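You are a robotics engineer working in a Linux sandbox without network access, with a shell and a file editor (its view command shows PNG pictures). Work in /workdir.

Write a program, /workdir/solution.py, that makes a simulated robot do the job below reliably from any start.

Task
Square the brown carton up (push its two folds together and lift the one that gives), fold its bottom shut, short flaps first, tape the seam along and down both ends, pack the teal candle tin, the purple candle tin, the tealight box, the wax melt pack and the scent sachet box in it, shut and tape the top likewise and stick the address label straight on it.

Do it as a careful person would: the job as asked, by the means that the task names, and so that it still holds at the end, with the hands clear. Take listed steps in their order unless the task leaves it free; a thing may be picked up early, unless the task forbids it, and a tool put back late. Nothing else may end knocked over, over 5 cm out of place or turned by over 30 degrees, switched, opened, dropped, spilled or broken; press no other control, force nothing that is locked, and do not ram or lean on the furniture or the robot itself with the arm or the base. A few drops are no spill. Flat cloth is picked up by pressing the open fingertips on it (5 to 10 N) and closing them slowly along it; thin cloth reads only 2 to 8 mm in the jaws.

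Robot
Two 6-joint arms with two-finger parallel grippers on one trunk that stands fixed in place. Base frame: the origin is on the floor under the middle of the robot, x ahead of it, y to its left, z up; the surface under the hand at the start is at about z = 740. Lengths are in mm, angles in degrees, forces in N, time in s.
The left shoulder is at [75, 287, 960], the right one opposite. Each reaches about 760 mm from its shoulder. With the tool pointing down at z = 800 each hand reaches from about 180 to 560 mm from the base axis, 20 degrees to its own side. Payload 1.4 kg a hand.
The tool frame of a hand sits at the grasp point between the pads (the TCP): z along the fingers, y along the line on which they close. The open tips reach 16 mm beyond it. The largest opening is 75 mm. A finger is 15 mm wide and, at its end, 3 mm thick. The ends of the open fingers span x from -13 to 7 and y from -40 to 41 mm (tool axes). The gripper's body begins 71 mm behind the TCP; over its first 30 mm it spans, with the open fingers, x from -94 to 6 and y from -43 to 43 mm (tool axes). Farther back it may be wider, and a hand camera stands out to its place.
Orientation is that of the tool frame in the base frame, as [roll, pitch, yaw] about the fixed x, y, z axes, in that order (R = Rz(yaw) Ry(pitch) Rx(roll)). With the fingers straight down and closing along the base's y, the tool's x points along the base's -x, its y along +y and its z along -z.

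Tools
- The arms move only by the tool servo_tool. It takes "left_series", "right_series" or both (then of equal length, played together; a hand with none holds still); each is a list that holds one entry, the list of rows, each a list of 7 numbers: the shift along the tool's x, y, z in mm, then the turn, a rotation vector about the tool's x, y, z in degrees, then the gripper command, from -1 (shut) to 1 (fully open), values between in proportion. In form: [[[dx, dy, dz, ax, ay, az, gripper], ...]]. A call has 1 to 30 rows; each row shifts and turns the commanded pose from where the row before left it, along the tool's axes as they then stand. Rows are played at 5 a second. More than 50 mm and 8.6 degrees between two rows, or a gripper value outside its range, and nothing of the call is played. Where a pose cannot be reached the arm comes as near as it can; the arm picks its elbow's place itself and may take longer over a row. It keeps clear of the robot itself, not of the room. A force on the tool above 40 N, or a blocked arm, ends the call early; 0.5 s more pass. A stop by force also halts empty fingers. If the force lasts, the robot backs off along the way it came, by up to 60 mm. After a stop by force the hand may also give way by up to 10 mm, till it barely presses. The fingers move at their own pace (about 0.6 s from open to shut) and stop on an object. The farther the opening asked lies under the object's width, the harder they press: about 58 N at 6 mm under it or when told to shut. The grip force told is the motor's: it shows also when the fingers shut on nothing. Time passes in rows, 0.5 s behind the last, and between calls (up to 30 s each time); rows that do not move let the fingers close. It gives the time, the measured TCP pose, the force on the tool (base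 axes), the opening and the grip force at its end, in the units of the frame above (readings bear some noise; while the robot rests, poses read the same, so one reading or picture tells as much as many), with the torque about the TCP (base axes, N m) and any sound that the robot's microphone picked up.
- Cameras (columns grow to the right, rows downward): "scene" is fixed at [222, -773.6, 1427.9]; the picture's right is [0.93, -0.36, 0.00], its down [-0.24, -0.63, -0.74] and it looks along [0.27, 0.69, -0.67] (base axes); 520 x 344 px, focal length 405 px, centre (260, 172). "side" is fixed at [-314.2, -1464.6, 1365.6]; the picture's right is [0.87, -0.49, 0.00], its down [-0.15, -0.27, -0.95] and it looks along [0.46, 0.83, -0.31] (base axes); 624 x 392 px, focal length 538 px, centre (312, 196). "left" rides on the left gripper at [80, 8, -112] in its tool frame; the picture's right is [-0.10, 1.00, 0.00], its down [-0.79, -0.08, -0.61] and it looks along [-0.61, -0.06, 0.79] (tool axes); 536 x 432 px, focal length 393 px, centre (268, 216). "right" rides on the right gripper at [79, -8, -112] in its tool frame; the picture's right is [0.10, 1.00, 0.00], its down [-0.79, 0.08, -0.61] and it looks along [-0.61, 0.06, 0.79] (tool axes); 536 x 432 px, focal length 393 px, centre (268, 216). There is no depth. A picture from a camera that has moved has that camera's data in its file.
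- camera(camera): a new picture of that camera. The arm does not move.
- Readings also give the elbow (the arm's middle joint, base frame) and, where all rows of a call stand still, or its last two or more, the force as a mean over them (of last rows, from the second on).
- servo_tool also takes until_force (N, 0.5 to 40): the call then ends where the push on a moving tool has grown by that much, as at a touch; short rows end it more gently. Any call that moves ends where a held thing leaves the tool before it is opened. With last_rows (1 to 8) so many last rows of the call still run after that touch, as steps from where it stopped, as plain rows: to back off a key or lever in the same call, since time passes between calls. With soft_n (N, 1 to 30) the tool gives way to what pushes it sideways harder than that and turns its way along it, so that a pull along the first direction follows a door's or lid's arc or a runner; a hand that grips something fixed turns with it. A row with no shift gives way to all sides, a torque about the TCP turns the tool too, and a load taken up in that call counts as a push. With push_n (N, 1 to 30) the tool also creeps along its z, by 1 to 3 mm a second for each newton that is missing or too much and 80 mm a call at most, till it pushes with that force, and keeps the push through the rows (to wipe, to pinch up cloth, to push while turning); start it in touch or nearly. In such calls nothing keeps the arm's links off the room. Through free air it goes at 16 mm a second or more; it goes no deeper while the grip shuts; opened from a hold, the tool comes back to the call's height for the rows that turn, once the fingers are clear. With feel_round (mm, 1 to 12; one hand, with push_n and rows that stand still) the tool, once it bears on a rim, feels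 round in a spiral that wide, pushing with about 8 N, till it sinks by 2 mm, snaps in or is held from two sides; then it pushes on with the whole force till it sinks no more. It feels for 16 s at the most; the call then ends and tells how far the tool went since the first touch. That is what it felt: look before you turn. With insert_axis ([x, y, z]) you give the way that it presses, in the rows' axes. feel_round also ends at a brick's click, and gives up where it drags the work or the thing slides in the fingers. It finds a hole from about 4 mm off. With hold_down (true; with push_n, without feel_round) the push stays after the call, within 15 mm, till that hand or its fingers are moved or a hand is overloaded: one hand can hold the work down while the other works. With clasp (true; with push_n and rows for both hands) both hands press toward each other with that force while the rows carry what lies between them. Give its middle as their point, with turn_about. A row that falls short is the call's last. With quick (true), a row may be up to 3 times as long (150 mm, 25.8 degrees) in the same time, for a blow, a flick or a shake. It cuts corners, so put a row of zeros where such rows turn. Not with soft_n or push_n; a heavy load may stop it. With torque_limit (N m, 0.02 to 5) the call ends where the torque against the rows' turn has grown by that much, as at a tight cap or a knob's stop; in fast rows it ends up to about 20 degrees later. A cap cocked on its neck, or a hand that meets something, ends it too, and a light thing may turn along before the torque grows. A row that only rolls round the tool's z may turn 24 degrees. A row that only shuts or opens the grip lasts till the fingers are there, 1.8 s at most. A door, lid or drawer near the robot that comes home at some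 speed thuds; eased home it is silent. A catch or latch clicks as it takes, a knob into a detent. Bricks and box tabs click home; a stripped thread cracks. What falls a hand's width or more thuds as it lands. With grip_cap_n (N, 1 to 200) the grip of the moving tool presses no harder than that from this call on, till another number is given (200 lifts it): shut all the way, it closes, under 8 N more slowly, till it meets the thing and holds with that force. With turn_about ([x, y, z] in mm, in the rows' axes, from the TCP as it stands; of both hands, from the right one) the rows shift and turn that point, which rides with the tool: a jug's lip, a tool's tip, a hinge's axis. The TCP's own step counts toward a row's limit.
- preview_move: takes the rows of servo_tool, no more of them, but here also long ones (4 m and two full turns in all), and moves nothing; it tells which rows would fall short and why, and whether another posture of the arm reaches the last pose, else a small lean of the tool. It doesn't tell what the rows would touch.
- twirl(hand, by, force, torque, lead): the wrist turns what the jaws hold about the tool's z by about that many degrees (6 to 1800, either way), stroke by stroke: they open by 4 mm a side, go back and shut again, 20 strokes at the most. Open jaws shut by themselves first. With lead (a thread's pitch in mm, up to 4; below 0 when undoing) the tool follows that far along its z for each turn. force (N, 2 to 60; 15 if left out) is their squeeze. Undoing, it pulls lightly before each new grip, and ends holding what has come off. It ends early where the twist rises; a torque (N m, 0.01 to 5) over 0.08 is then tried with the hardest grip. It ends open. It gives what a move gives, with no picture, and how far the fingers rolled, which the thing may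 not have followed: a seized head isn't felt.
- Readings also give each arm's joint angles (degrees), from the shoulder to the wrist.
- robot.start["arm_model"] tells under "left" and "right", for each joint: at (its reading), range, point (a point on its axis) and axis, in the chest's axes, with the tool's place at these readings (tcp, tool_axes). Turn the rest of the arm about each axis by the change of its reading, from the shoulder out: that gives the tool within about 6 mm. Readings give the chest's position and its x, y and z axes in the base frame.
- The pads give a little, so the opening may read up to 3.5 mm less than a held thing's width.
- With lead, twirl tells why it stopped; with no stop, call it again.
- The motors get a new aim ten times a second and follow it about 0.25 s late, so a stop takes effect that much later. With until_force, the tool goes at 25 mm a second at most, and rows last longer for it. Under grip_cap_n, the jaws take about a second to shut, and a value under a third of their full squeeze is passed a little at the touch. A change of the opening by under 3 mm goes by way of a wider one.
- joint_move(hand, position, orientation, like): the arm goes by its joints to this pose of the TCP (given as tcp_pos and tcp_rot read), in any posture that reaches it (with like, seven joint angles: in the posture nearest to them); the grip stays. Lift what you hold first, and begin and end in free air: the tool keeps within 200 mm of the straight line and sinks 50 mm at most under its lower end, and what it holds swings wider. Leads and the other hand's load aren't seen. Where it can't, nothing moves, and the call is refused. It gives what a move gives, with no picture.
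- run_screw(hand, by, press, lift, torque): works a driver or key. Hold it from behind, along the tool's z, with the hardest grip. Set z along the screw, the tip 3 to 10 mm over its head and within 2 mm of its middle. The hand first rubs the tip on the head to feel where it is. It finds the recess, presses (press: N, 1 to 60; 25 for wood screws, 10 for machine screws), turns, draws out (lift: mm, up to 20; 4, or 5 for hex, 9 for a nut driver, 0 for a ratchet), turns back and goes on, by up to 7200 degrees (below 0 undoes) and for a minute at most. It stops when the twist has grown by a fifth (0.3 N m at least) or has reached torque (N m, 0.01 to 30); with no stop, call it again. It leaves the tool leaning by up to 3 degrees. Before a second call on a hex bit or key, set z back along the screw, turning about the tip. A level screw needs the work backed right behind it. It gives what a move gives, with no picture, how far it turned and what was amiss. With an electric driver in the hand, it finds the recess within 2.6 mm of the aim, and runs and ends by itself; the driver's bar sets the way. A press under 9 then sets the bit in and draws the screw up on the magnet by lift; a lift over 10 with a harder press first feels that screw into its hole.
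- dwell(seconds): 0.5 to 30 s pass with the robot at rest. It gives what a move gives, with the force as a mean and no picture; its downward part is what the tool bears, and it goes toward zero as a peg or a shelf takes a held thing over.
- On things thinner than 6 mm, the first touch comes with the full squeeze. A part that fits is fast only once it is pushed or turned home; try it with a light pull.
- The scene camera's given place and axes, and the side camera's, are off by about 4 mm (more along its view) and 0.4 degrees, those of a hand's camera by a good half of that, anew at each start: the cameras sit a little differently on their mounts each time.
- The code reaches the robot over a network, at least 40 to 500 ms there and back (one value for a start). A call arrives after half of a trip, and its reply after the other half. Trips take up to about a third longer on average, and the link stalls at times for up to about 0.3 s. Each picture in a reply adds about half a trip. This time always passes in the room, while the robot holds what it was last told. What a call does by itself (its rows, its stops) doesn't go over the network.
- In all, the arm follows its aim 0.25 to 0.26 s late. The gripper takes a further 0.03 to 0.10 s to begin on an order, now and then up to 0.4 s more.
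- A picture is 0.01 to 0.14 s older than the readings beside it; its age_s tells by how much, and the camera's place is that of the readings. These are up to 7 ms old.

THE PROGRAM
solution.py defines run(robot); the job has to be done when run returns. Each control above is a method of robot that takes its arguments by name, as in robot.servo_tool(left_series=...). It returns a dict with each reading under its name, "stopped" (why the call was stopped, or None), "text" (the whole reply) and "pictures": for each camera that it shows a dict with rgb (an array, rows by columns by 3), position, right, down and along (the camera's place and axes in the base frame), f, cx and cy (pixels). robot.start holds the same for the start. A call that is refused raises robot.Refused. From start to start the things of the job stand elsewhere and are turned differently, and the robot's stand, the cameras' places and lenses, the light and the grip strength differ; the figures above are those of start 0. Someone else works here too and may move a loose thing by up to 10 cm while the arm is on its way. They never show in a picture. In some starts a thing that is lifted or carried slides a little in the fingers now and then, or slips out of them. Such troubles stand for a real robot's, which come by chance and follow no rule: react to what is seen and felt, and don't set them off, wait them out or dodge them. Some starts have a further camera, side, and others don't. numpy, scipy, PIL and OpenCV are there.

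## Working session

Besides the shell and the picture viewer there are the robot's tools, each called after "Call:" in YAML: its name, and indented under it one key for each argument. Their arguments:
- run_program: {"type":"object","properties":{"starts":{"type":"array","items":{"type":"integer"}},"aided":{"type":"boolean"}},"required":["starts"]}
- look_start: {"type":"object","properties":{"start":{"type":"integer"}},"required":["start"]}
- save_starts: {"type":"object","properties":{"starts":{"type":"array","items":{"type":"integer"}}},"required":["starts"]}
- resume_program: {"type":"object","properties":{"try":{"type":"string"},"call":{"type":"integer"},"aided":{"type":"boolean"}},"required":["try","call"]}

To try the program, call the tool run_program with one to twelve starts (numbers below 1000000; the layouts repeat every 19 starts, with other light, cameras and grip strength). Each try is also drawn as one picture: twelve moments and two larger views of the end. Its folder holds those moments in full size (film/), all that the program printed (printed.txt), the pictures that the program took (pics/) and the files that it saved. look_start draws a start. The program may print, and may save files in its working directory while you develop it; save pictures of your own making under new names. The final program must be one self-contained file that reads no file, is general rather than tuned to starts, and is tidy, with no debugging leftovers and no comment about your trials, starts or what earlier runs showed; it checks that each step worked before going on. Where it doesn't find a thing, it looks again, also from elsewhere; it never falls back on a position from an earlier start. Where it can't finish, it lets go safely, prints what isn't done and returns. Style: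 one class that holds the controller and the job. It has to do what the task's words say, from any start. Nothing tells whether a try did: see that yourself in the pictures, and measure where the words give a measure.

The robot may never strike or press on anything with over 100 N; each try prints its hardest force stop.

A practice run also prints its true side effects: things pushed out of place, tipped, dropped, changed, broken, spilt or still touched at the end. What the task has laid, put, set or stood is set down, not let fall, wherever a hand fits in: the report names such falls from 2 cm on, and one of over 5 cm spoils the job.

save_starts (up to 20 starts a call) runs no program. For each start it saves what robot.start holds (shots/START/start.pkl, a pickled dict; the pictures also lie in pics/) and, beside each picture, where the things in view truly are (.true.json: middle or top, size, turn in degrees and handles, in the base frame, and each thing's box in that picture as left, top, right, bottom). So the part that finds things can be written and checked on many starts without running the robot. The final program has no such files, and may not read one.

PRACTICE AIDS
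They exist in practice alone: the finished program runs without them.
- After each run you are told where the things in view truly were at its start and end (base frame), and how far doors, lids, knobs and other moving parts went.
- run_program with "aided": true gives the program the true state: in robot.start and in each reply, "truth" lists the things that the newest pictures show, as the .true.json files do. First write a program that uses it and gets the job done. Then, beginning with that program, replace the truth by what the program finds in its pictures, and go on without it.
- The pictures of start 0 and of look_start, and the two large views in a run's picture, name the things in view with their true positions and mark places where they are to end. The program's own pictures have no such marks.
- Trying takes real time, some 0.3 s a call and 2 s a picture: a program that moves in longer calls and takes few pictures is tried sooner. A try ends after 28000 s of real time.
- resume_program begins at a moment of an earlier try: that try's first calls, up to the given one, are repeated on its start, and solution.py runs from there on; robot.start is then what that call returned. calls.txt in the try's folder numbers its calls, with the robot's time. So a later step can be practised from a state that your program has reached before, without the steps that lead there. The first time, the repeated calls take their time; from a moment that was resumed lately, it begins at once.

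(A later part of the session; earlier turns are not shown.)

View /workdir/view/a.png

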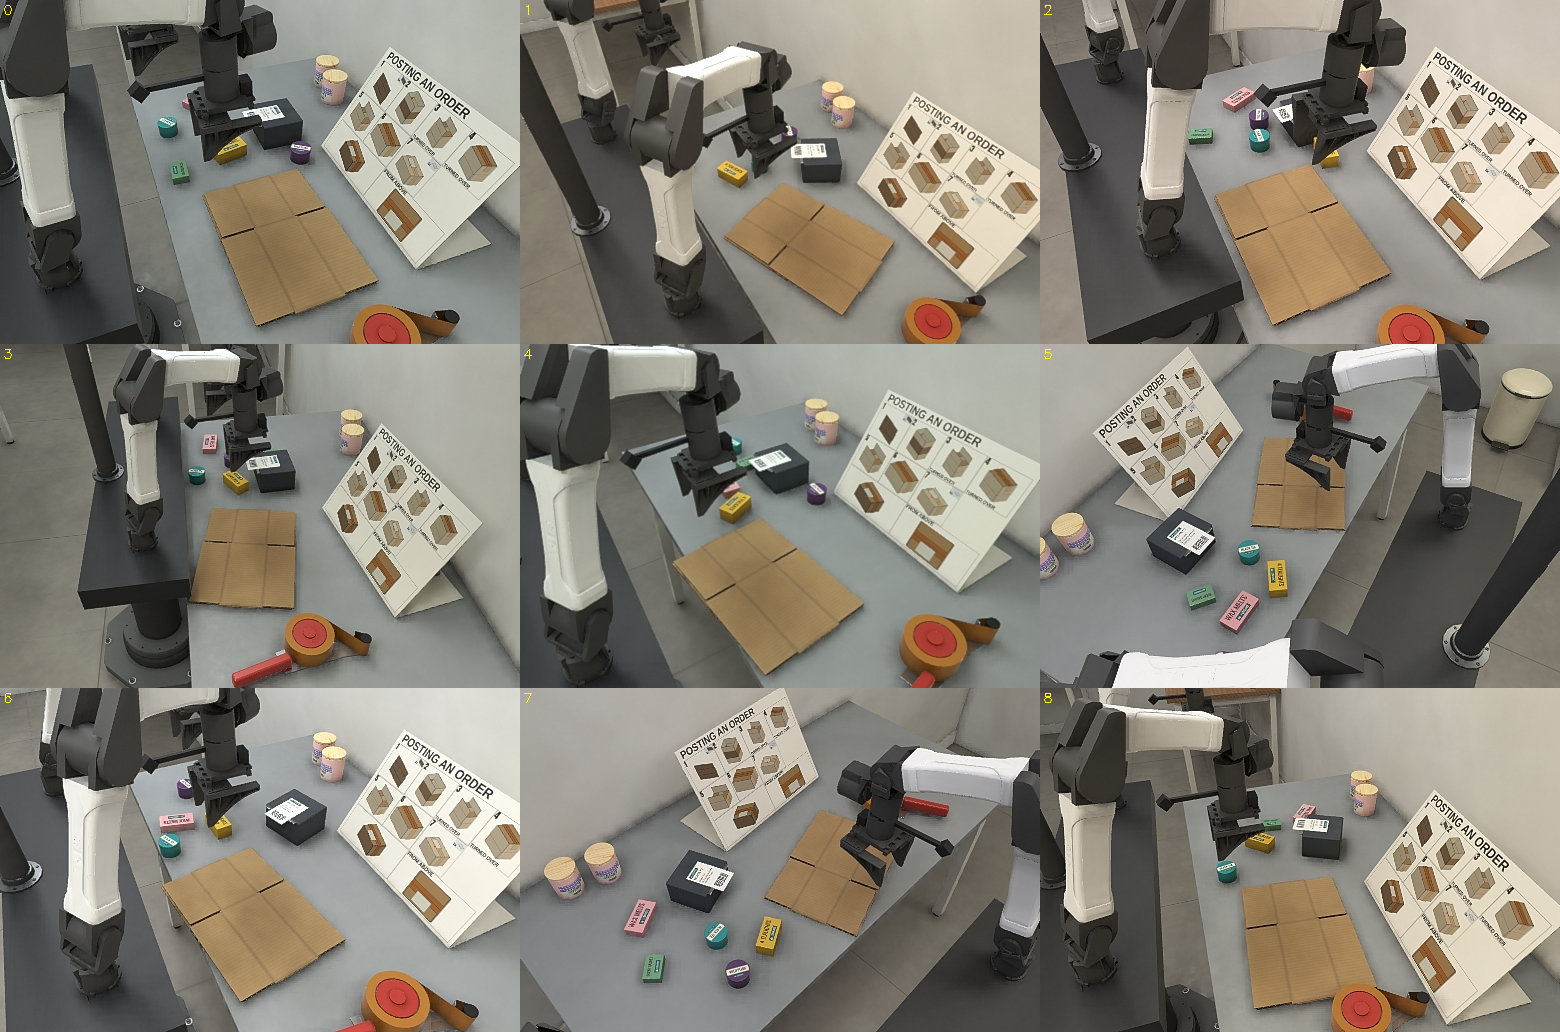

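View /workdir/view/b.png

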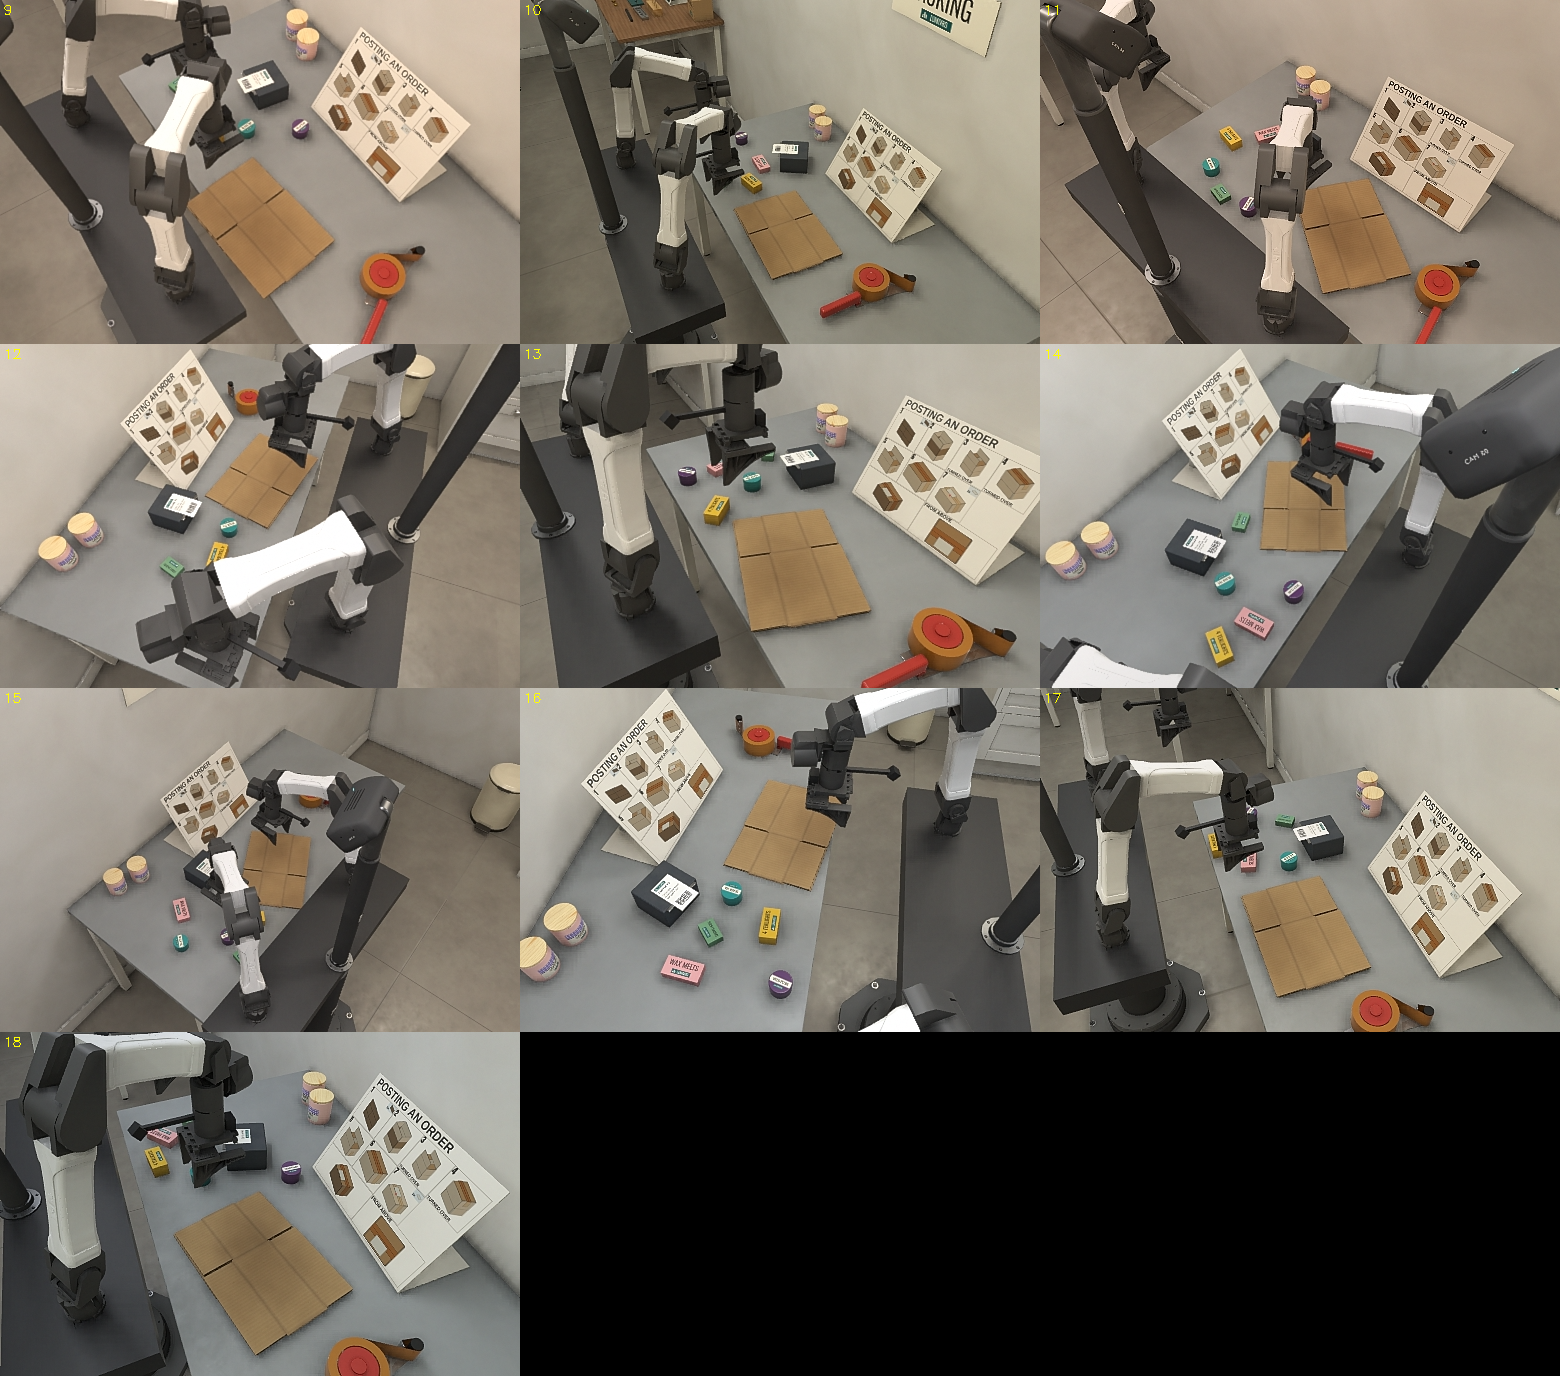

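View /workdir/view/c.png

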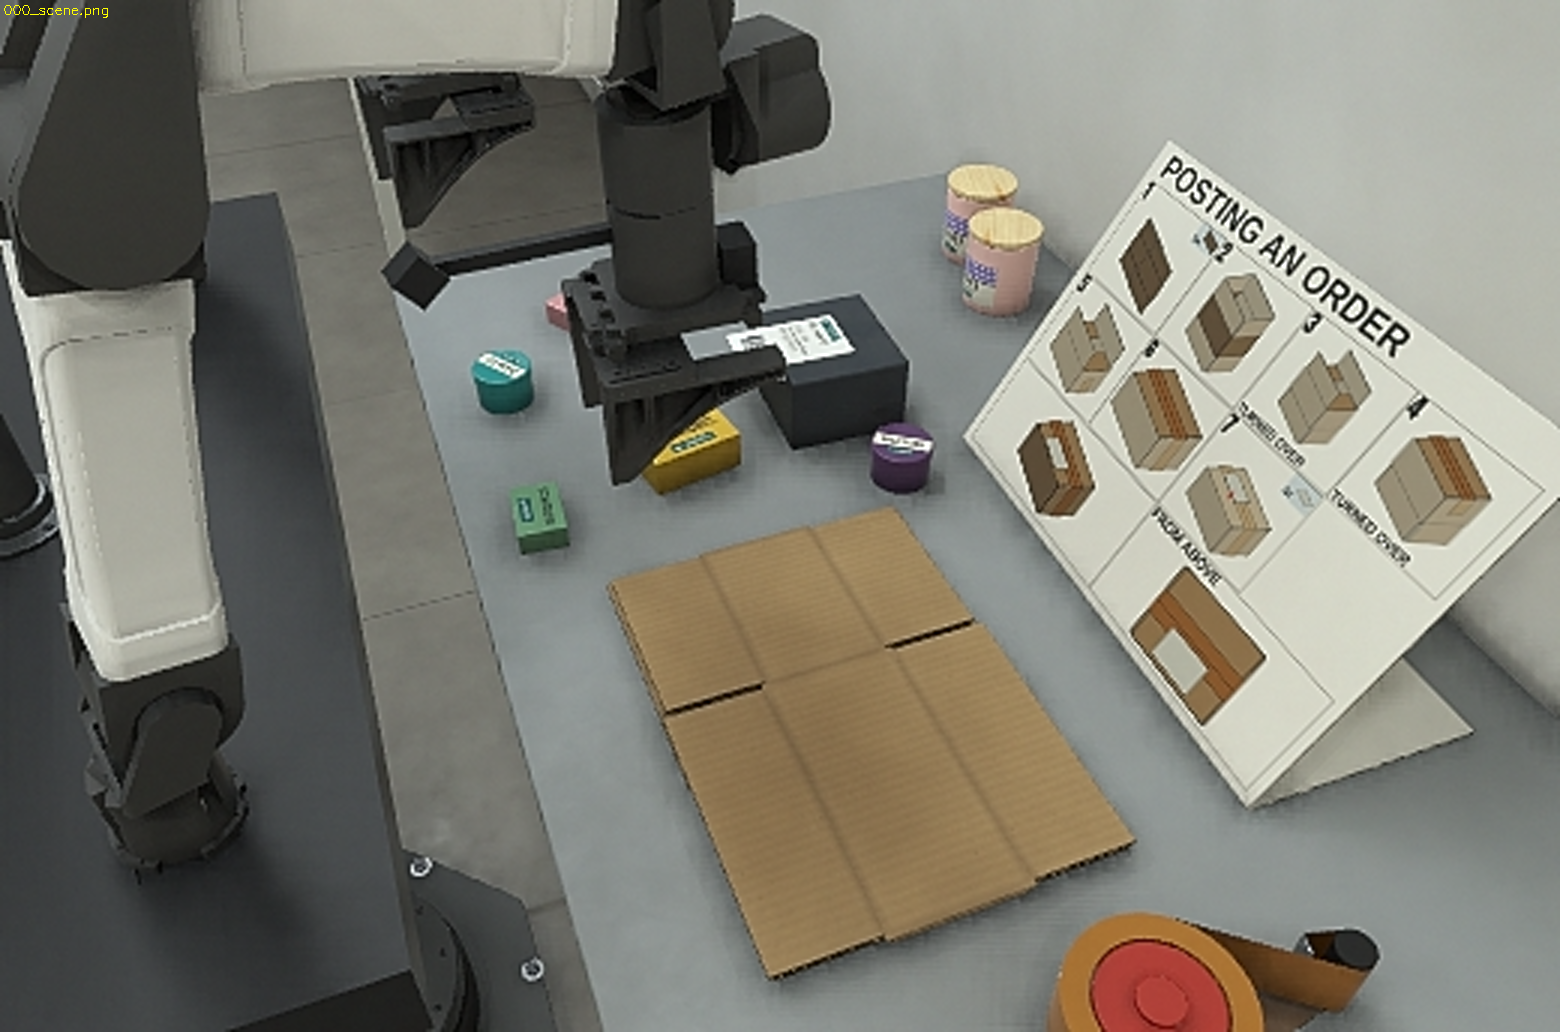

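```bash
cd /workdir; cat > tools/tab.py <<'EOF'
import json,glob,pickle
for i in range(19):
    T={}
    for c in ['scene','right','left','side']:
        try: d=json.load(open(f'shots/{i}/pics/000_{c}.true.json'))
        except: continue
        for t in d['things']:
            k=t['name']
            if k=='candle tin': k+=str(t['centre'][:2])
            T.setdefault(k,t)
    s=pickle.load(open(f'shots/{i}/start.pkl','rb'))
    print('==',i,list(s['pictures']), 'L',s['left_tcp_pos'],'R',s['right_tcp_pos'], 'chest', s['chest position'], 'scene', s['pictures']['scene']['position'])
    for k,t in T.items():
        if 'moves' in t: continue
        print('   ',k,t.get('centre',t.get('top')),t['size'],t['yaw'],t.get('foot_top_z'))
EOF
python3 tools/tab.py
```

```text
== 0 ['scene', 'right', 'left', 'side'] L [259.3, 85.2, 1013.9] R [336.6, -206.0, 987.2] chest [-0.1, -0.0, 959.8] scene [ 222.  -773.6 1427.9]
    brown carton [471.0, -198.0, 742.0] [210.0, 101.0, 4.0] -90.0 [740.0, 743.0]
    candle tin[322.0, 179.0] [322.0, 179.0, 759.0] [54.0, 54.0, 38.0] 124.0 [740.0, 778.0]
    brown carton inside [427.0, -198.0, 818.0] [198.0, 138.0] -90.0 None
    candle tin[620.0, -54.0] [620.0, -54.0, 759.0] [54.0, 54.0, 38.0] -35.0 [740.0, 778.0]
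    tealight box [451.0, 22.0, 758.0] [82.0, 42.0, 36.0] 11.0 [740.0, 776.0]
    wax melt pack [431.0, 267.0, 752.0] [90.0, 46.0, 24.0] -58.0 [740.0, 764.0]
    scent sachet box [311.0, -8.0, 751.0] [60.0, 40.0, 22.0] -95.0 [740.0, 762.0]
    address label [563.0, 68.0, 815.0] [60.0, 100.0, 0.0] -92.0 [814.0, 816.0]
== 1 ['scene', 'right', 'left', 'side'] L [269.9, 452.4, 981.2] R [299.9, -144.7, 982.6] chest [-0.0, 0.2, 960.1] scene [   4.8 -747.1 1588.6]
    brown carton [377.0, -168.0, 742.0] [210.0, 101.0, 4.0] -69.0 [740.0, 743.0]
    candle tin[433.0, 64.0] [433.0, 64.0, 759.0] [54.0, 54.0, 38.0] -116.0 [740.0, 778.0]
    brown carton inside [336.0, -184.0, 818.0] [198.0, 138.0] -69.0 None
    candle tin[584.0, 137.0] [584.0, 137.0, 759.0] [54.0, 54.0, 38.0] -112.0 [740.0, 778.0]
    tealight box [344.0, 69.0, 758.0] [82.0, 42.0, 36.0] -67.0 [740.0, 776.0]
    wax melt pack [256.0, 222.0, 752.0] [90.0, 46.0, 24.0] -105.0 [740.0, 764.0]
    scent sachet box [466.0, 188.0, 751.0] [60.0, 40.0, 22.0] -145.0 [740.0, 762.0]
    address label [553.0, -14.0, 815.0] [60.0, 100.0, 0.0] -120.0 [814.0, 816.0]
== 2 ['scene', 'right', 'left', 'side'] L [294.8, 405.6, 952.8] R [341.5, -310.6, 995.4] chest [0.1, -0.1, 960.1] scene [  83.6 -830.8 1491.3]
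    candle tin[361.0, 0.0] [361.0, 0.0, 759.0] [54.0, 54.0, 38.0] -98.0 [740.0, 778.0]
    brown carton inside [278.0, -225.0, 818.0] [198.0, 138.0] -90.0 None
    candle tin[392.0, 83.0] [392.0, 83.0, 759.0] [54.0, 54.0, 38.0] 67.0 [740.0, 778.0]
    tealight box [497.0, -110.0, 758.0] [82.0, 42.0, 36.0] -101.0 [740.0, 776.0]
    wax melt pack [379.0, 208.0, 752.0] [90.0, 46.0, 24.0] -154.0 [740.0, 764.0]
    scent sachet box [230.0, 93.0, 751.0] [60.0, 40.0, 22.0] 160.0 [740.0, 762.0]
    address label [466.0, 10.0, 815.0] [60.0, 100.0, 0.0] -90.0 [814.0, 816.0]
== 3 ['scene', 'right', 'left', 'side'] L [256.6, 92.5, 1001.2] R [292.9, -160.5, 983.0] chest [0.0, -0.0, 960.1] scene [  212.6 -1146.4  1671.4]
    brown carton [335.0, -197.0, 742.0] [210.0, 101.0, 4.0] -103.0 [740.0, 743.0]
    candle tin[203.0, 81.0] [203.0, 81.0, 759.0] [54.0, 54.0, 38.0] -15.0 [740.0, 778.0]
    brown carton inside [292.0, -186.0, 818.0] [198.0, 138.0] -103.0 None
    candle tin[323.0, 153.0] [323.0, 153.0, 759.0] [54.0, 54.0, 38.0] 108.0 [740.0, 778.0]
    tealight box [321.0, 30.0, 758.0] [82.0, 42.0, 36.0] 119.0 [740.0, 776.0]
    wax melt pack [260.0, 268.0, 752.0] [90.0, 46.0, 24.0] -99.0 [740.0, 764.0]
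    scent sachet box [470.0, 159.0, 751.0] [60.0, 40.0, 22.0] -96.0 [740.0, 762.0]
    address label [408.0, 43.0, 815.0] [60.0, 100.0, 0.0] -88.0 [814.0, 816.0]
    label feeder [441.0, 44.0, 777.0] [120.0, 118.0, 75.0] -88.0 [740.0, 815.0]
== 4 ['scene', 'right', 'left', 'side'] L [262.6, 462.9, 979.3] R [313.1, -119.1, 955.5] chest [0.0, -0.0, 960.1] scene [ 133.3 -751.8 1443.6]
    brown carton [402.0, -135.0, 742.0] [210.0, 101.0, 4.0] -83.0 [740.0, 743.0]
    candle tin[600.0, 313.0] [600.0, 313.0, 759.0] [54.0, 54.0, 38.0] -75.0 [740.0, 778.0]
    brown carton inside [358.0, -140.0, 818.0] [198.0, 138.0] -83.0 None
    candle tin[682.0, -23.0] [682.0, -23.0, 759.0] [54.0, 54.0, 38.0] -91.0 [740.0, 778.0]
    tealight box [471.0, 39.0, 758.0] [82.0, 42.0, 36.0] -153.0 [740.0, 776.0]
    wax melt pack [498.0, 151.0, 752.0] [90.0, 46.0, 24.0] 86.0 [740.0, 764.0]
    scent sachet box [598.0, 215.0, 751.0] [60.0, 40.0, 22.0] 3.0 [740.0, 762.0]
    address label [616.0, 110.0, 815.0] [60.0, 100.0, 0.0] -90.0 [814.0, 816.0]
== 5 ['scene', 'right', 'left', 'side'] L [290.6, 414.6, 954.4] R [331.3, -215.4, 955.7] chest [0.0, 0.1, 960.0] scene [  79.7  447.4 1656.4]
    brown carton [457.0, -281.0, 742.0] [210.0, 101.0, 4.0] -65.0 [740.0, 743.0]
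    candle tin[479.0, -50.0] [479.0, -50.0, 759.0] [54.0, 54.0, 38.0] -138.0 [740.0, 778.0]
    brown carton inside [417.0, -299.0, 818.0] [198.0, 138.0] -65.0 None
    candle tin[374.0, 222.0] [374.0, 222.0, 759.0] [54.0, 54.0, 38.0] 138.0 [740.0, 778.0]
    tealight box [380.0, -17.0, 758.0] [82.0, 42.0, 36.0] 123.0 [740.0, 776.0]
    wax melt pack [415.0, 96.0, 752.0] [90.0, 46.0, 24.0] -93.0 [740.0, 764.0]
    scent sachet box [516.0, 105.0, 751.0] [60.0, 40.0, 22.0] 50.0 [740.0, 762.0]
    address label [603.0, 8.0, 815.0] [60.0, 100.0, 0.0] -93.0 [814.0, 816.0]
== 6 ['scene', 'right', 'left', 'side'] L [377.9, 252.3, 955.6] R [318.8, -98.5, 981.6] chest [0.1, -0.3, 959.9] scene [ 127.9 -751.7 1466.3]
    brown carton [358.0, -112.0, 742.0] [210.0, 101.0, 4.0] -81.0 [740.0, 743.0]
    candle tin[275.0, 85.0] [275.0, 85.0, 759.0] [54.0, 54.0, 38.0] -64.0 [740.0, 778.0]
    brown carton inside [314.0, -119.0, 818.0] [198.0, 138.0] -81.0 None
    candle tin[393.0, 316.0] [393.0, 316.0, 759.0] [54.0, 54.0, 38.0] 105.0 [740.0, 778.0]
    tealight box [418.0, 120.0, 758.0] [82.0, 42.0, 36.0] -86.0 [740.0, 776.0]
    wax melt pack [321.0, 178.0, 752.0] [90.0, 46.0, 24.0] 166.0 [740.0, 764.0]
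    scent sachet box [493.0, 245.0, 751.0] [60.0, 40.0, 22.0] 130.0 [740.0, 762.0]
    address label [575.0, 28.0, 815.0] [60.0, 100.0, 0.0] -72.0 [814.0, 816.0]
== 7 ['scene', 'right', 'left', 'side'] L [285.6, 420.6, 980.5] R [338.8, -253.7, 955.6] chest [-0.1, 0.1, 960.1] scene [  50.3  341.4 1715.4]
    brown carton [504.0, -257.0, 742.0] [210.0, 101.0, 4.0] -72.0 [740.0, 743.0]
    candle tin[579.0, 43.0] [579.0, 43.0, 759.0] [54.0, 54.0, 38.0] 100.0 [740.0, 778.0]
    brown carton inside [461.0, -271.0, 818.0] [198.0, 138.0] -72.0 None
    candle tin[469.0, 71.0] [469.0, 71.0, 759.0] [54.0, 54.0, 38.0] -118.0 [740.0, 778.0]
    tealight box [492.0, -45.0, 758.0] [82.0, 42.0, 36.0] -58.0 [740.0, 776.0]
    wax melt pack [751.0, 139.0, 752.0] [90.0, 46.0, 24.0] -56.0 [740.0, 764.0]
    scent sachet box [617.0, 195.0, 751.0] [60.0, 40.0, 22.0] -44.0 [740.0, 762.0]
    address label [691.0, -37.0, 815.0] [60.0, 100.0, 0.0] -66.0 [814.0, 816.0]
== 8 ['scene', 'right', 'left', 'side'] L [316.4, 536.2, 955.7] R [314.3, -113.2, 956.0] chest [-0.1, 0.0, 959.9] scene [ 281.  -817.6 1462.9]
    brown carton [474.0, -159.0, 742.0] [210.0, 101.0, 4.0] -96.0 [740.0, 743.0]
    candle tin[335.0, 19.0] [335.0, 19.0, 759.0] [54.0, 54.0, 38.0] 11.0 [740.0, 778.0]
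    brown carton inside [429.0, -154.0, 818.0] [198.0, 138.0] -96.0 None
    candle tin[444.0, 324.0] [444.0, 324.0, 759.0] [54.0, 54.0, 38.0] 39.0 [740.0, 778.0]
    tealight box [452.0, 130.0, 758.0] [82.0, 42.0, 36.0] -43.0 [740.0, 776.0]
    wax melt pack [630.0, 242.0, 752.0] [90.0, 46.0, 24.0] -130.0 [740.0, 764.0]
    scent sachet box [510.0, 219.0, 751.0] [60.0, 40.0, 22.0] -8.0 [740.0, 762.0]
    address label [600.0, 90.0, 815.0] [60.0, 100.0, 0.0] -116.0 [814.0, 816.0]
== 9 ['scene', 'right', 'left', 'side'] L [357.2, 168.1, 956.0] R [255.3, -95.7, 1013.4] chest [-0.1, 0.0, 960.0] scene [  32.  -676.5 1960.1]
    brown carton [330.0, -148.0, 742.0] [210.0, 101.0, 4.0] -85.0 [740.0, 743.0]
    candle tin[482.0, 55.0] [482.0, 55.0, 759.0] [54.0, 54.0, 38.0] 5.0 [740.0, 778.0]
    brown carton inside [286.0, -152.0, 818.0] [198.0, 138.0] -85.0 None
    candle tin[619.0, -39.0] [619.0, -39.0, 759.0] [54.0, 54.0, 38.0] 9.0 [740.0, 778.0]
    tealight box [387.0, 107.0, 758.0] [82.0, 42.0, 36.0] 85.0 [740.0, 776.0]
    wax melt pack [412.0, 224.0, 752.0] [90.0, 46.0, 24.0] 83.0 [740.0, 764.0]
    scent sachet box [397.0, 337.0, 751.0] [60.0, 40.0, 22.0] -169.0 [740.0, 762.0]
    address label [586.0, 162.0, 815.0] [60.0, 100.0, 0.0] -98.0 [814.0, 816.0]
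    label feeder [619.0, 157.0, 777.0] [120.0, 118.0, 75.0] -98.0 [740.0, 815.0]
== 10 ['scene', 'right', 'left', 'side'] L [323.2, 223.7, 956.0] R [267.8, -52.7, 955.9] chest [0.1, -0.0, 959.9] scene [  -47.1 -1194.6  1926.1]
    brown carton [483.0, -95.0, 742.0] [210.0, 101.0, 4.0] -92.0 [740.0, 743.0]
    candle tin[380.0, 279.0] [380.0, 279.0, 759.0] [54.0, 54.0, 38.0] 80.0 [740.0, 778.0]
    brown carton inside [439.0, -93.0, 818.0] [198.0, 138.0] -92.0 None
    candle tin[554.0, 394.0] [554.0, 394.0, 759.0] [54.0, 54.0, 38.0] 2.0 [740.0, 778.0]
    tealight box [473.0, 101.0, 758.0] [82.0, 42.0, 36.0] 103.0 [740.0, 776.0]
    wax melt pack [558.0, 201.0, 752.0] [90.0, 46.0, 24.0] 87.0 [740.0, 764.0]
    scent sachet box [385.0, 169.0, 751.0] [60.0, 40.0, 22.0] -153.0 [740.0, 762.0]
    address label [655.0, 173.0, 815.0] [60.0, 100.0, 0.0] -121.0 [814.0, 816.0]
== 11 ['scene', 'right', 'left', 'side'] L [245.7, 478.8, 1024.3] R [318.2, -101.4, 956.2] chest [0.0, -0.0, 960.0] scene [-229.7 -644.9 1928.5]
    brown carton [469.0, -156.0, 742.0] [210.0, 101.0, 4.0] -123.0 [740.0, 743.0]
    candle tin[301.0, 254.0] [301.0, 254.0, 759.0] [54.0, 54.0, 38.0] 69.0 [740.0, 778.0]
    brown carton inside [431.0, -132.0, 818.0] [198.0, 138.0] -123.0 None
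    candle tin[277.0, 49.0] [277.0, 49.0, 759.0] [54.0, 54.0, 38.0] 20.0 [740.0, 778.0]
    tealight box [432.0, 309.0, 758.0] [82.0, 42.0, 36.0] -101.0 [740.0, 776.0]
    wax melt pack [538.0, 231.0, 752.0] [90.0, 46.0, 24.0] -24.0 [740.0, 764.0]
    scent sachet box [255.0, 154.0, 751.0] [60.0, 40.0, 22.0] 80.0 [740.0, 762.0]
    address label [516.0, 110.0, 815.0] [60.0, 100.0, 0.0] -90.0 [814.0, 816.0]
== 12 ['scene', 'right', 'left', 'side'] L [230.8, 493.1, 1009.0] R [267.0, -62.7, 991.5] chest [-0.1, -0.0, 960.1] scene [ 155.8  617.8 1673. ]
    brown carton [433.0, -73.0, 742.0] [210.0, 101.0, 4.0] -102.0 [740.0, 743.0]
    candle tin[444.0, 102.0] [444.0, 102.0, 759.0] [54.0, 54.0, 38.0] 40.0 [740.0, 778.0]
    brown carton inside [390.0, -63.0, 818.0] [198.0, 138.0] -102.0 None
    candle tin[323.0, 333.0] [323.0, 333.0, 759.0] [54.0, 54.0, 38.0] -118.0 [740.0, 778.0]
    tealight box [436.0, 209.0, 758.0] [82.0, 42.0, 36.0] 96.0 [740.0, 776.0]
    wax melt pack [335.0, 241.0, 752.0] [90.0, 46.0, 24.0] 2.0 [740.0, 764.0]
    scent sachet box [550.0, 281.0, 751.0] [60.0, 40.0, 22.0] -16.0 [740.0, 762.0]
    address label [592.0, 104.0, 815.0] [60.0, 100.0, 0.0] -90.0 [814.0, 816.0]
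== 13 ['scene', 'right', 'left', 'side'] L [341.5, 506.1, 955.4] R [287.8, -169.3, 1001.0] chest [0.0, 0.0, 960.0] scene [  63.4 -820.9 1442.6]
    candle tin[467.0, 68.0] [467.0, 68.0, 759.0] [54.0, 54.0, 38.0] 179.0 [740.0, 778.0]
    brown carton inside [397.0, -170.0, 818.0] [198.0, 138.0] -108.0 None
    candle tin[310.0, 189.0] [310.0, 189.0, 759.0] [54.0, 54.0, 38.0] 133.0 [740.0, 778.0]
    tealight box [327.0, -3.0, 758.0] [82.0, 42.0, 36.0] 46.0 [740.0, 776.0]
    wax melt pack [429.0, 202.0, 752.0] [90.0, 46.0, 24.0] -166.0 [740.0, 764.0]
    scent sachet box [589.0, 201.0, 751.0] [60.0, 40.0, 22.0] 57.0 [740.0, 762.0]
    address label [611.0, 42.0, 815.0] [60.0, 100.0, 0.0] -98.0 [814.0, 816.0]
== 14 ['scene', 'right', 'left', 'side'] L [309.5, 363.8, 952.6] R [283.6, -275.0, 999.2] chest [0.1, 0.0, 960.0] scene [ -10.9  355.3 1767.7]
    brown carton [405.0, -320.0, 742.0] [210.0, 101.0, 4.0] -59.0 [740.0, 743.0]
    candle tin[467.0, -19.0] [467.0, -19.0, 759.0] [54.0, 54.0, 38.0] 65.0 [740.0, 778.0]
    brown carton inside [367.0, -343.0, 818.0] [198.0, 138.0] -59.0 None
    candle tin[298.0, -95.0] [298.0, -95.0, 759.0] [54.0, 54.0, 38.0] 75.0 [740.0, 778.0]
    tealight box [369.0, 125.0, 758.0] [82.0, 42.0, 36.0] 148.0 [740.0, 776.0]
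    wax melt pack [336.0, 30.0, 752.0] [90.0, 46.0, 24.0] 4.0 [740.0, 764.0]
    scent sachet box [562.0, -214.0, 751.0] [60.0, 40.0, 22.0] -70.0 [740.0, 762.0]
    address label [566.0, -66.0, 815.0] [60.0, 100.0, 0.0] -80.0 [814.0, 816.0]
== 15 ['scene', 'right', 'left', 'side'] L [319.2, 93.3, 955.9] R [369.0, -241.0, 955.7] chest [0.1, -0.1, 959.7] scene [-268.6  688.7 2264.8]
    brown carton [350.0, -175.0, 742.0] [210.0, 101.0, 4.0] -61.0 [740.0, 743.0]
    candle tin[445.0, 243.0] [445.0, 243.0, 759.0] [54.0, 54.0, 38.0] 143.0 [740.0, 778.0]
    brown carton inside [311.0, -197.0, 818.0] [198.0, 138.0] -61.0 None
    candle tin[330.0, 120.0] [330.0, 120.0, 759.0] [54.0, 54.0, 38.0] 65.0 [740.0, 778.0]
    tealight box [304.0, 9.0, 758.0] [82.0, 42.0, 36.0] 46.0 [740.0, 776.0]
    wax melt pack [543.0, 140.0, 752.0] [90.0, 46.0, 24.0] 146.0 [740.0, 764.0]
    scent sachet box [240.0, 149.0, 751.0] [60.0, 40.0, 22.0] 168.0 [740.0, 762.0]
    address label [548.0, -41.0, 815.0] [60.0, 100.0, 0.0] -88.0 [814.0, 816.0]
== 16 ['scene', 'right', 'left', 'side'] L [359.4, 475.9, 953.5] R [329.9, -215.7, 955.6] chest [-0.0, -0.1, 959.9] scene [ 339.4  537.6 1726.8]
    brown carton [491.0, -235.0, 742.0] [210.0, 101.0, 4.0] -99.0 [740.0, 743.0]
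    candle tin[580.0, -56.0] [580.0, -56.0, 759.0] [54.0, 54.0, 38.0] -10.0 [740.0, 778.0]
    brown carton inside [447.0, -228.0, 818.0] [198.0, 138.0] -99.0 None
    candle tin[412.0, 159.0] [412.0, 159.0, 759.0] [54.0, 54.0, 38.0] 167.0 [740.0, 778.0]
    tealight box [465.0, 17.0, 758.0] [82.0, 42.0, 36.0] -87.0 [740.0, 776.0]
    wax melt pack [639.0, 165.0, 752.0] [90.0, 46.0, 24.0] 175.0 [740.0, 764.0]
    scent sachet box [605.0, 58.0, 751.0] [60.0, 40.0, 22.0] 131.0 [740.0, 762.0]
    address label [705.0, -1.0, 815.0] [60.0, 100.0, 0.0] -113.0 [814.0, 816.0]
== 17 ['scene', 'right', 'left', 'side'] L [290.8, 409.8, 982.7] R [360.0, -216.8, 955.7] chest [-0.1, -0.0, 960.2] scene [  243.8 -1111.   1777.6]
    brown carton [523.0, -275.0, 742.0] [210.0, 101.0, 4.0] -90.0 [740.0, 743.0]
    candle tin[574.0, -93.0] [574.0, -93.0, 759.0] [54.0, 54.0, 38.0] 18.0 [740.0, 778.0]
    brown carton inside [478.0, -275.0, 818.0] [198.0, 138.0] -90.0 None
    candle tin[519.0, 170.0] [519.0, 170.0, 759.0] [54.0, 54.0, 38.0] 50.0 [740.0, 778.0]
    tealight box [378.0, 59.0, 758.0] [82.0, 42.0, 36.0] 87.0 [740.0, 776.0]
    wax melt pack [459.0, -36.0, 752.0] [90.0, 46.0, 24.0] -107.0 [740.0, 764.0]
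    scent sachet box [629.0, 112.0, 751.0] [60.0, 40.0, 22.0] 145.0 [740.0, 762.0]
    address label [666.0, -40.0, 815.0] [60.0, 100.0, 0.0] -90.0 [814.0, 816.0]
== 18 ['scene', 'right', 'left', 'side'] L [305.6, 133.5, 1007.1] R [309.5, -126.9, 956.2] chest [-0.1, -0.1, 959.9] scene [ 216.7 -728.9 1515.2]
    brown carton [392.0, -186.0, 742.0] [210.0, 101.0, 4.0] -78.0 [740.0, 743.0]
    candle tin[363.0, 43.0] [363.0, 43.0, 759.0] [54.0, 54.0, 38.0] -120.0 [740.0, 778.0]
    brown carton inside [348.0, -195.0, 818.0] [198.0, 138.0] -78.0 None
    candle tin[592.0, -39.0] [592.0, -39.0, 759.0] [54.0, 54.0, 38.0] -5.0 [740.0, 778.0]
    tealight box [266.0, 140.0, 758.0] [82.0, 42.0, 36.0] 94.0 [740.0, 776.0]
    wax melt pack [308.0, 250.0, 752.0] [90.0, 46.0, 24.0] 126.0 [740.0, 764.0]
    scent sachet box [411.0, 284.0, 751.0] [60.0, 40.0, 22.0] 141.0 [740.0, 762.0]
    address label [475.0, 99.0, 815.0] [60.0, 100.0, 0.0] -108.0 [814.0, 816.0]
    label feeder [506.0, 89.0, 777.0] [120.0, 118.0, 75.0] -108.0 [740.0, 815.0]
```

```bash
cd /workdir; cat > solution.py <<'EOF'
import numpy as np, os, sys, pickle
from scipy.spatial.transform import Rotation as Rot

def pose(r, h):
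    return np.array(r[h+'_tcp_pos'],float), Rot.from_euler('xyz', r[h+'_tcp_rot'], degrees=True).as_matrix()

def rows_to(p0,R0,p1,R1,g,step=35,ang=7):
    rv=Rot.from_matrix(R0.T@R1).as_rotvec()
    n=int(max(1,np.ceil(np.linalg.norm(p1-p0)/step),np.ceil(np.degrees(np.linalg.norm(rv))/ang)))
    rows=[];R=R0
    for i in range(n):
        d=R.T@(p1-p0)/n
        rows.append([*map(float,d),*map(float,np.degrees(rv/n)),g])
        R=R@Rot.from_rotvec(rv/n).as_matrix()
    return rows

D=np.diag([-1.,1,-1])
def run(robot):
    print(os.getcwd(), os.listdir('.'), os.path.exists('/workdir/tools'), sys.version)
    print([m for m in dir(robot) if not m.startswith('_')])
    r=robot.start
    print(r.get('truth'))
    def go(h,p,R,g=1):
        nonlocal r
        p0,R0=pose(r,h)
        rows=rows_to(p0,R0,np.array(p,float),R,g)
        r=robot.servo_tool(**{h+'_series':[rows]})
        print('GO',h,p,np.round(Rot.from_matrix(R).as_euler('xyz',degrees=True),1),len(rows)); print(r['text']); print(list(r), list(r.get('pictures',{})))
    E=lambda y,p=0,ro=0: Rot.from_euler('ZYX',[y,p,ro],degrees=True).as_matrix()@D
    r=robot.servo_tool(right_series=[[[0,0,0,0,0,0,1]]]); print(r['text'], list(r), list(r.get('pictures',{})))
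    r=robot.servo_tool(right_series=[[[0,0,0,0,0,0,1]]]); print(r['text'])
    print(robot.preview_move(right_series=[[[-300,0,0,0,0,0,1],[-200,0,0,0,0,0,1]]])['text'])
    go('right',[560,-270,1020],E(0,-30))
    robot.camera(camera='right')
    go('right',[620,-270,930],E(0,-30))
    robot.camera(camera='right')
    go('right',[450,-450,950],E(-30,10))
    robot.camera(camera='right')
    go('right',[470,-560,900],E(-30,15))
    robot.camera(camera='right')
    go('left',[500,70,900],E(0,0))
    robot.camera(camera='left')
    robot.camera(camera='scene')
EOF
```

```text
(no output)
```

Call:
run_program:
  starts: [0]
  aided: true

```text
start 0: the program ran to its end; ended at 12 s after 14 calls; force stops 0; side effects: none; picture: runs/002_start0/film.png
truly, at the start (base frame, mm): brown carton middle [471.0, -198.0, 742.0], turned -90.0 degrees; candle tin middle [322.0, 179.0, 759.0], turned 124.0 degrees; brown carton inside top [427.0, -198.0, 818.0], turned -90.0 degrees; candle tin middle [620.0, -54.0, 759.0], turned -35.0 degrees; tealight box middle [451.0, 22.0, 758.0], turned 11.0 degrees; wax melt pack middle [431.0, 267.0, 752.0], turned -58.0 degrees; scent sachet box middle [311.0, -8.0, 751.0], turned -95.0 degrees; address label middle [563.0, 68.0, 815.0], turned -92.0 degrees; brown carton left bottom flap middle [386.0, -168.0, 748.0], turned to 0.0 degrees (shut 90.0, open 0.0); brown carton front bottom flap middle [382.0, -198.0, 742.0], turned to 0.0 degrees (shut 90.0, open 0.0); brown carton left wall middle [471.0, -168.0, 748.0], turned to 2.0 degrees (shut 90.0, open 0.0); brown carton back bottom flap middle [383.0, -348.0, 751.0], turned to 0.0 degrees (shut 90.0, open 0.0); brown carton right bottom flap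 middle [387.0, -378.0, 744.0], turned to -0.0 degrees (shut 90.0, open 0.0); brown carton back wall middle [472.0, -348.0, 751.0], turned to 178.0 degrees (shut 90.0, open 0.0); brown carton left top flap middle [556.0, -167.0, 748.0], turned to 0.0 degrees (shut 90.0, open 0.0); brown carton right wall middle [472.0, -378.0, 744.0], turned to 2.0 degrees (shut 90.0, open 0.0)
truly, at the end (base frame, mm): brown carton middle [471.0, -198.0, 742.0], turned -90.0 degrees; candle tin middle [322.0, 179.0, 759.0], turned 124.0 degrees; brown carton inside top [427.0, -198.0, 818.0], turned -90.0 degrees; candle tin middle [620.0, -54.0, 759.0], turned -35.0 degrees; tealight box middle [451.0, 22.0, 758.0], turned 11.0 degrees; wax melt pack middle [431.0, 267.0, 752.0], turned -58.0 degrees; scent sachet box middle [311.0, -8.0, 751.0], turned -95.0 degrees; address label middle [563.0, 68.0, 815.0], turned -92.0 degrees; brown carton back wall middle [472.0, -348.0, 751.0], turned to 178.0 degrees (shut 90.0, open 0.0); brown carton back top flap middle [561.0, -347.0, 751.0], turned to 0.0 degrees (shut 90.0, open 0.0); brown carton right wall middle [472.0, -378.0, 744.0], turned to 2.0 degrees (shut 90.0, open 0.0); brown carton right top flap middle [557.0, -377.0, 744.0], turned to -0.0 degrees (shut 90.0, open 0.0); label feeder middle [596.0, 67.0, 777.0], turned -92.0 degrees; brown carton back bottom flap middle [383.0, -348.0, 751.0], turned to 0.0 degrees (shut 90.0, open 0.0); brown carton right bottom flap middle [387.0, -378.0, 744.0], turned to -0.0 degrees (shut 90.0, open 0.0); red tape gun middle [501.0, -584.0, 769.0], turned 24.0 degrees
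truly, parts that move: brown carton left bottom flap turns from 90 (shut) to 0 (open) degrees: 0 at the start, 0 to 0 on the way, 0 at the end; brown carton front bottom flap turns from 90 (shut) to 0 (open) degrees: 0 at the start, 0 to 0 on the way, 0 at the end; brown carton left wall turns from 90 (shut) to 0 (open) degrees: 2 at the start, 2 to 2 on the way, 2 at the end; brown carton back bottom flap turns from 90 (shut) to 0 (open) degrees: 0 at the start, 0 to 0 on the way, 0 at the end; brown carton right bottom flap turns from 90 (shut) to 0 (open) degrees: -0 at the start, -0 to -0 on the way, -0 at the end; brown carton back wall turns from 90 (shut) to 0 (open) degrees: 178 at the start, 178 to 178 on the way, 178 at the end; brown carton left top flap turns from 90 (shut) to 0 (open) degrees: 0 at the start, 0 to 0 on the way, 0 at the end; brown carton right wall turns from 90 (shut) to 0 (open) degrees: 2 at the start, 2 to 2 on the way, 2 at the end
pos: [514.6, -387.4, 936.7]
right_tcp_rot: [177.7, 5.6, 161.4]
right_wrist_force: [1.8, -0.6, 0.5]
right_torque: [0.0, 0.02, 0.01]
right_grip_width: 75.1
right_grasp_force: 0.1
right_joint angles: [-12.1, 57.3, 0.0, 28.6, 88.3, 88.3, 6.5]
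right_elbow: [300.4, -350.6, 1102.6]
right hand out of reach, approached as far as the arm can: row 1 (row 1: joint 4 at its end (1 is at the shoulder); short by 21.0 mm and 3.0 degrees)
right joints allow a turn about the tool's z of: [110.0, -130.0]
chest position: [-0.1, -0.0, 959.8]
chest axes: [[1.0, 0.0, 0.0], [0.0, 1.0, 0.0], [0.0, 0.0, 1.0]]
['stopped', 'text', 'time_s', 'left_tcp_pos', 'left_tcp_rot', 'left_wrist_force', 'left_torque', 'left_grip_width', 'left_grasp_force', 'left_joint angles', 'left_elbow', 'right_tcp_pos', 'right_tcp_rot', 'right_wrist_force', 'right_torque', 'right_grip_width', 'right_grasp_force', 'right_joint angles', 'right_elbow', 'right hand out of reach, approached as far as the arm can', "right joints allow a turn about the tool's z of", 'chest position', 'chest axes', 'truth', 'pictures'] []
GO left [500, 70, 900] [180.   0. 180.] 8
time_s: 11.0
left_tcp_pos: [444.0, 71.5, 925.6]
left_tcp_rot: [-179.5, 0.9, 180.0]
left_wrist_force: [-4.4, 2.6, -1.8]
left_torque: [-0.01, -0.03, -0.01]
left_grip_width: 75.1
left_grasp_force: 0.1
left_joint angles: [28.1, 54.1, 0.0, 37.7, 87.1, 90.0, 28.1]
left_elbow: [267.7, 191.7, 1117.7]
left hand out of reach, approached as far as the arm can: row 7 (row 7: joint 4 at its end (1 is at the shoulder); short by 31.0 mm and 0.0 degrees)
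right_tcp_pos: [514.4, -387.5, 936.5]
right_tcp_rot: [177.7, 5.5, 161.3]
right_wrist_force: [0.9, 0.4, 0.0]
right_torque: [-0.03, 0.02, -0.03]
right_grip_width: 75.1
right_grasp_force: 0.0
right_joint angles: [-12.1, 57.3, 0.0, 28.7, 88.3, 88.3, 6.5]
right_elbow: [300.4, -350.6, 1102.6]
left joints allow a turn about the tool's z of: [10.0, -90.0]
chest position: [-0.1, -0.0, 959.8]
chest axes: [[1.0, 0.0, 0.0], [0.0, 1.0, 0.0], [0.0, 0.0, 1.0]]
['stopped', 'text', 'time_s', 'left_tcp_pos', 'left_tcp_rot', 'left_wrist_force', 'left_torque', 'left_grip_width', 'left_grasp_force', 'left_joint angles', 'left_elbow', 'left hand out of reach, approached as far as the arm can', 'right_tcp_pos', 'right_tcp_rot', 'right_wrist_force', 'right_torque', 'right_grip_width', 'right_grasp_force', 'right_joint angles', 'right_elbow', "left joints allow a turn about the tool's z of", 'chest position', 'chest axes', 'truth', 'pictures'] []
```

```bash
cd /workdir; ls -R runs/002_start0; cat runs/002_start0/calls.txt; grep -v -E "^(left_|chest|\['stopped)" runs/002_start0/printed.txt | cut -c1-400 | head -120
```

```text
runs/002_start0:
calls.txt
film
film.png
pics
printed.txt
solution.py

runs/002_start0/film:
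00_0s.png
01_0s.png
02_6s.png
03_6s.png
04_6s.png
05_11s.png
06_11s.png
07_11s.png
08_11s.png
09_11s.png
10_12s.png
11_12s.png

runs/002_start0/pics:
000_left.json
000_left.png
000_right.json
000_right.png
000_scene.json
000_scene.png
000_side.json
000_side.png
005_right.json
005_right.png
008_right.json
008_right.png
010_right.json
010_right.png
012_right.json
012_right.png
015_left.json
015_left.png
016_scene.json
016_scene.png
1 0.8 s servo_tool
2 1.7 s servo_tool
3 1.8 s preview_move
4 3.9 s servo_tool
5 4.0 s camera
6 5.6 s servo_tool
7 5.7 s camera
8 7.6 s servo_tool
9 7.8 s camera
10 8.7 s servo_tool
11 8.9 s camera
12 11.0 s servo_tool
13 11.2 s camera
14 11.4 s camera
/workdir/runs/002_start0 ['.link', 'solution.py', 'printed.txt', 'pics'] True 3.13.15 (main, Aug  5 2026, 12:25:43) [GCC 15.3.0]
['Refused', 'start']
[{'name': 'brown carton', 'centre': [471.0, -198.0, 742.0], 'size': [210.0, 101.0, 4.0], 'yaw': -90.0, 'tilt': 0, 'foot_top_z': [740.0, 743.0]}, {'name': 'candle tin', 'centre': [322.0, 179.0, 759.0], 'size': [54.0, 54.0, 38.0], 'yaw': 124.0, 'tilt': 0, 'foot_top_z': [740.0, 778.0]}, {'name': 'brown carton inside', 'top': [427.0, -198.0, 818.0], 'size': [198.0, 138.0], 'yaw': -90.0}, {'name': 'can
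time_s: 0.8
right_tcp_pos: [336.5, -205.9, 987.2]
right_tcp_rot: [179.7, 0.1, -179.7]
right_wrist_force: [0.5, 0.1, -0.4]
right_mean force: [-0.17, -0.15, -0.53]
right_torque: [-0.02, -0.01, -0.04]
right_grip_width: 75.1
right_grasp_force: 0.0
right_joint angles: [16.3, 13.5, 0.0, 87.9, 78.5, 89.7, 15.9]
right_elbow: [137.2, -275.9, 1215.7]
right joints allow a turn about the tool's z of: [100.0, -140.0]
time_s: 1.7
right_tcp_pos: [336.5, -205.9, 987.2]
right_tcp_rot: [179.7, 0.1, -179.7]
right_wrist_force: [-0.9, 0.0, -0.2]
right_mean force: [-0.15, -0.25, -0.1]
right_torque: [0.03, 0.01, 0.0]
right_grip_width: 75.1
right_grasp_force: 0.0
right_joint angles: [16.3, 13.5, 0.0, 87.9, 78.5, 89.7, 15.9]
right_elbow: [137.2, -275.9, 1215.7]
right joints allow a turn about the tool's z of: [100.0, -140.0]
right hand would fall short: row 1, 2 (row 1: joint 4 at its end (1 is at the shoulder); short by 211.0 mm and 0.0 degrees; no clear posture reaches the last pose from here)
GO right [560, -270, 1020] [180.  30. 180.] 7
time_s: 3.9
right_tcp_pos: [559.6, -268.9, 1021.1]
right_tcp_rot: [179.9, 29.8, 179.6]
right_wrist_force: [-4.7, -0.4, -2.1]
right_torque: [-0.02, -0.03, -0.04]
right_grip_width: 75.1
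right_grasp_force: 0.1
right_joint angles: [3.9, 37.5, 0.0, 47.2, 65.5, 92.0, 3.7]
right_elbow: [241.1, -288.6, 1167.3]
right joints allow a turn about the tool's z of: [110.0, -120.0]
GO right [620, -270, 930] [180.  30. 180.] 4
time_s: 5.6
right_tcp_pos: [619.3, -269.6, 928.9]
right_tcp_rot: [-179.8, 30.0, -179.8]
right_wrist_force: [-6.4, 0.9, -1.5]
right_torque: [-0.05, 0.03, 0.0]
right_grip_width: 75.1
right_grasp_force: 0.0
right_joint angles: [3.4, 52.4, 0.0, 42.7, 55.0, 91.9, 2.8]
right_elbow: [289.2, -287.7, 1119.7]
right joints allow a turn about the tool's z of: [110.0, -120.0]
GO right [450, -450, 950] [-180.  -10.  150.] 8
time_s: 7.6
right_tcp_pos: [519.0, -378.8, 941.0]
right_tcp_rot: [177.5, 6.7, 162.5]
right_wrist_force: [3.1, -0.6, 0.4]
right_torque: [-0.03, 0.05, -0.01]
right_grip_width: 75.1
right_grasp_force: 0.2
right_joint angles: [-11.0, 56.6, 0.0, 28.8, 87.7, 88.3, 6.5]
right_elbow: [295.9, -347.1, 1106.1]
right hand out of reach, approached as far as the arm can: row 5 (row 5: joint 4 at its end (1 is at the shoulder); short by 7.0 mm and 2.0 degrees)
right joints allow a turn about the tool's z of: [110.0, -130.0]
GO right [470, -560, 900] [-180.  -15.  150.] 6
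time_s: 8.7
right_tcp_pos: [514.6, -387.4, 936.7]
right_tcp_rot: [177.7, 5.6, 161.4]
right_wrist_force: [1.8, -0.6, 0.5]
right_torque: [0.0, 0.02, 0.01]
right_grip_width: 75.1
right_grasp_force: 0.1
right_joint angles: [-12.1, 57.3, 0.0, 28.6, 88.3, 88.3, 6.5]
right_elbow: [300.4, -350.6, 1102.6]
right hand out of reach, approached as far as the arm can: row 1 (row 1: joint 4 at its end (1 is at the shoulder); short by 21.0 mm and 3.0 degrees)
right joints allow a turn about the tool's z of: [110.0, -130.0]
GO left [500, 70, 900] [180.   0. 180.] 8
time_s: 11.0
left hand out of reach, approached as far as the arm can: row 7 (row 7: joint 4 at its end (1 is at the shoulder); short by 31.0 mm and 0.0 degrees)
right_tcp_pos: [514.4, -387.5, 936.5]
right_tcp_rot: [177.7, 5.5, 161.3]
right_wrist_force: [0.9, 0.4, 0.0]
right_torque: [-0.03, 0.02, -0.03]
right_grip_width: 75.1
right_grasp_force: 0.0
right_joint angles: [-12.1, 57.3, 0.0, 28.7, 88.3, 88.3, 6.5]
right_elbow: [300.4, -350.6, 1102.6]
left joints allow a turn about the tool's z of: [10.0, -90.0]
```

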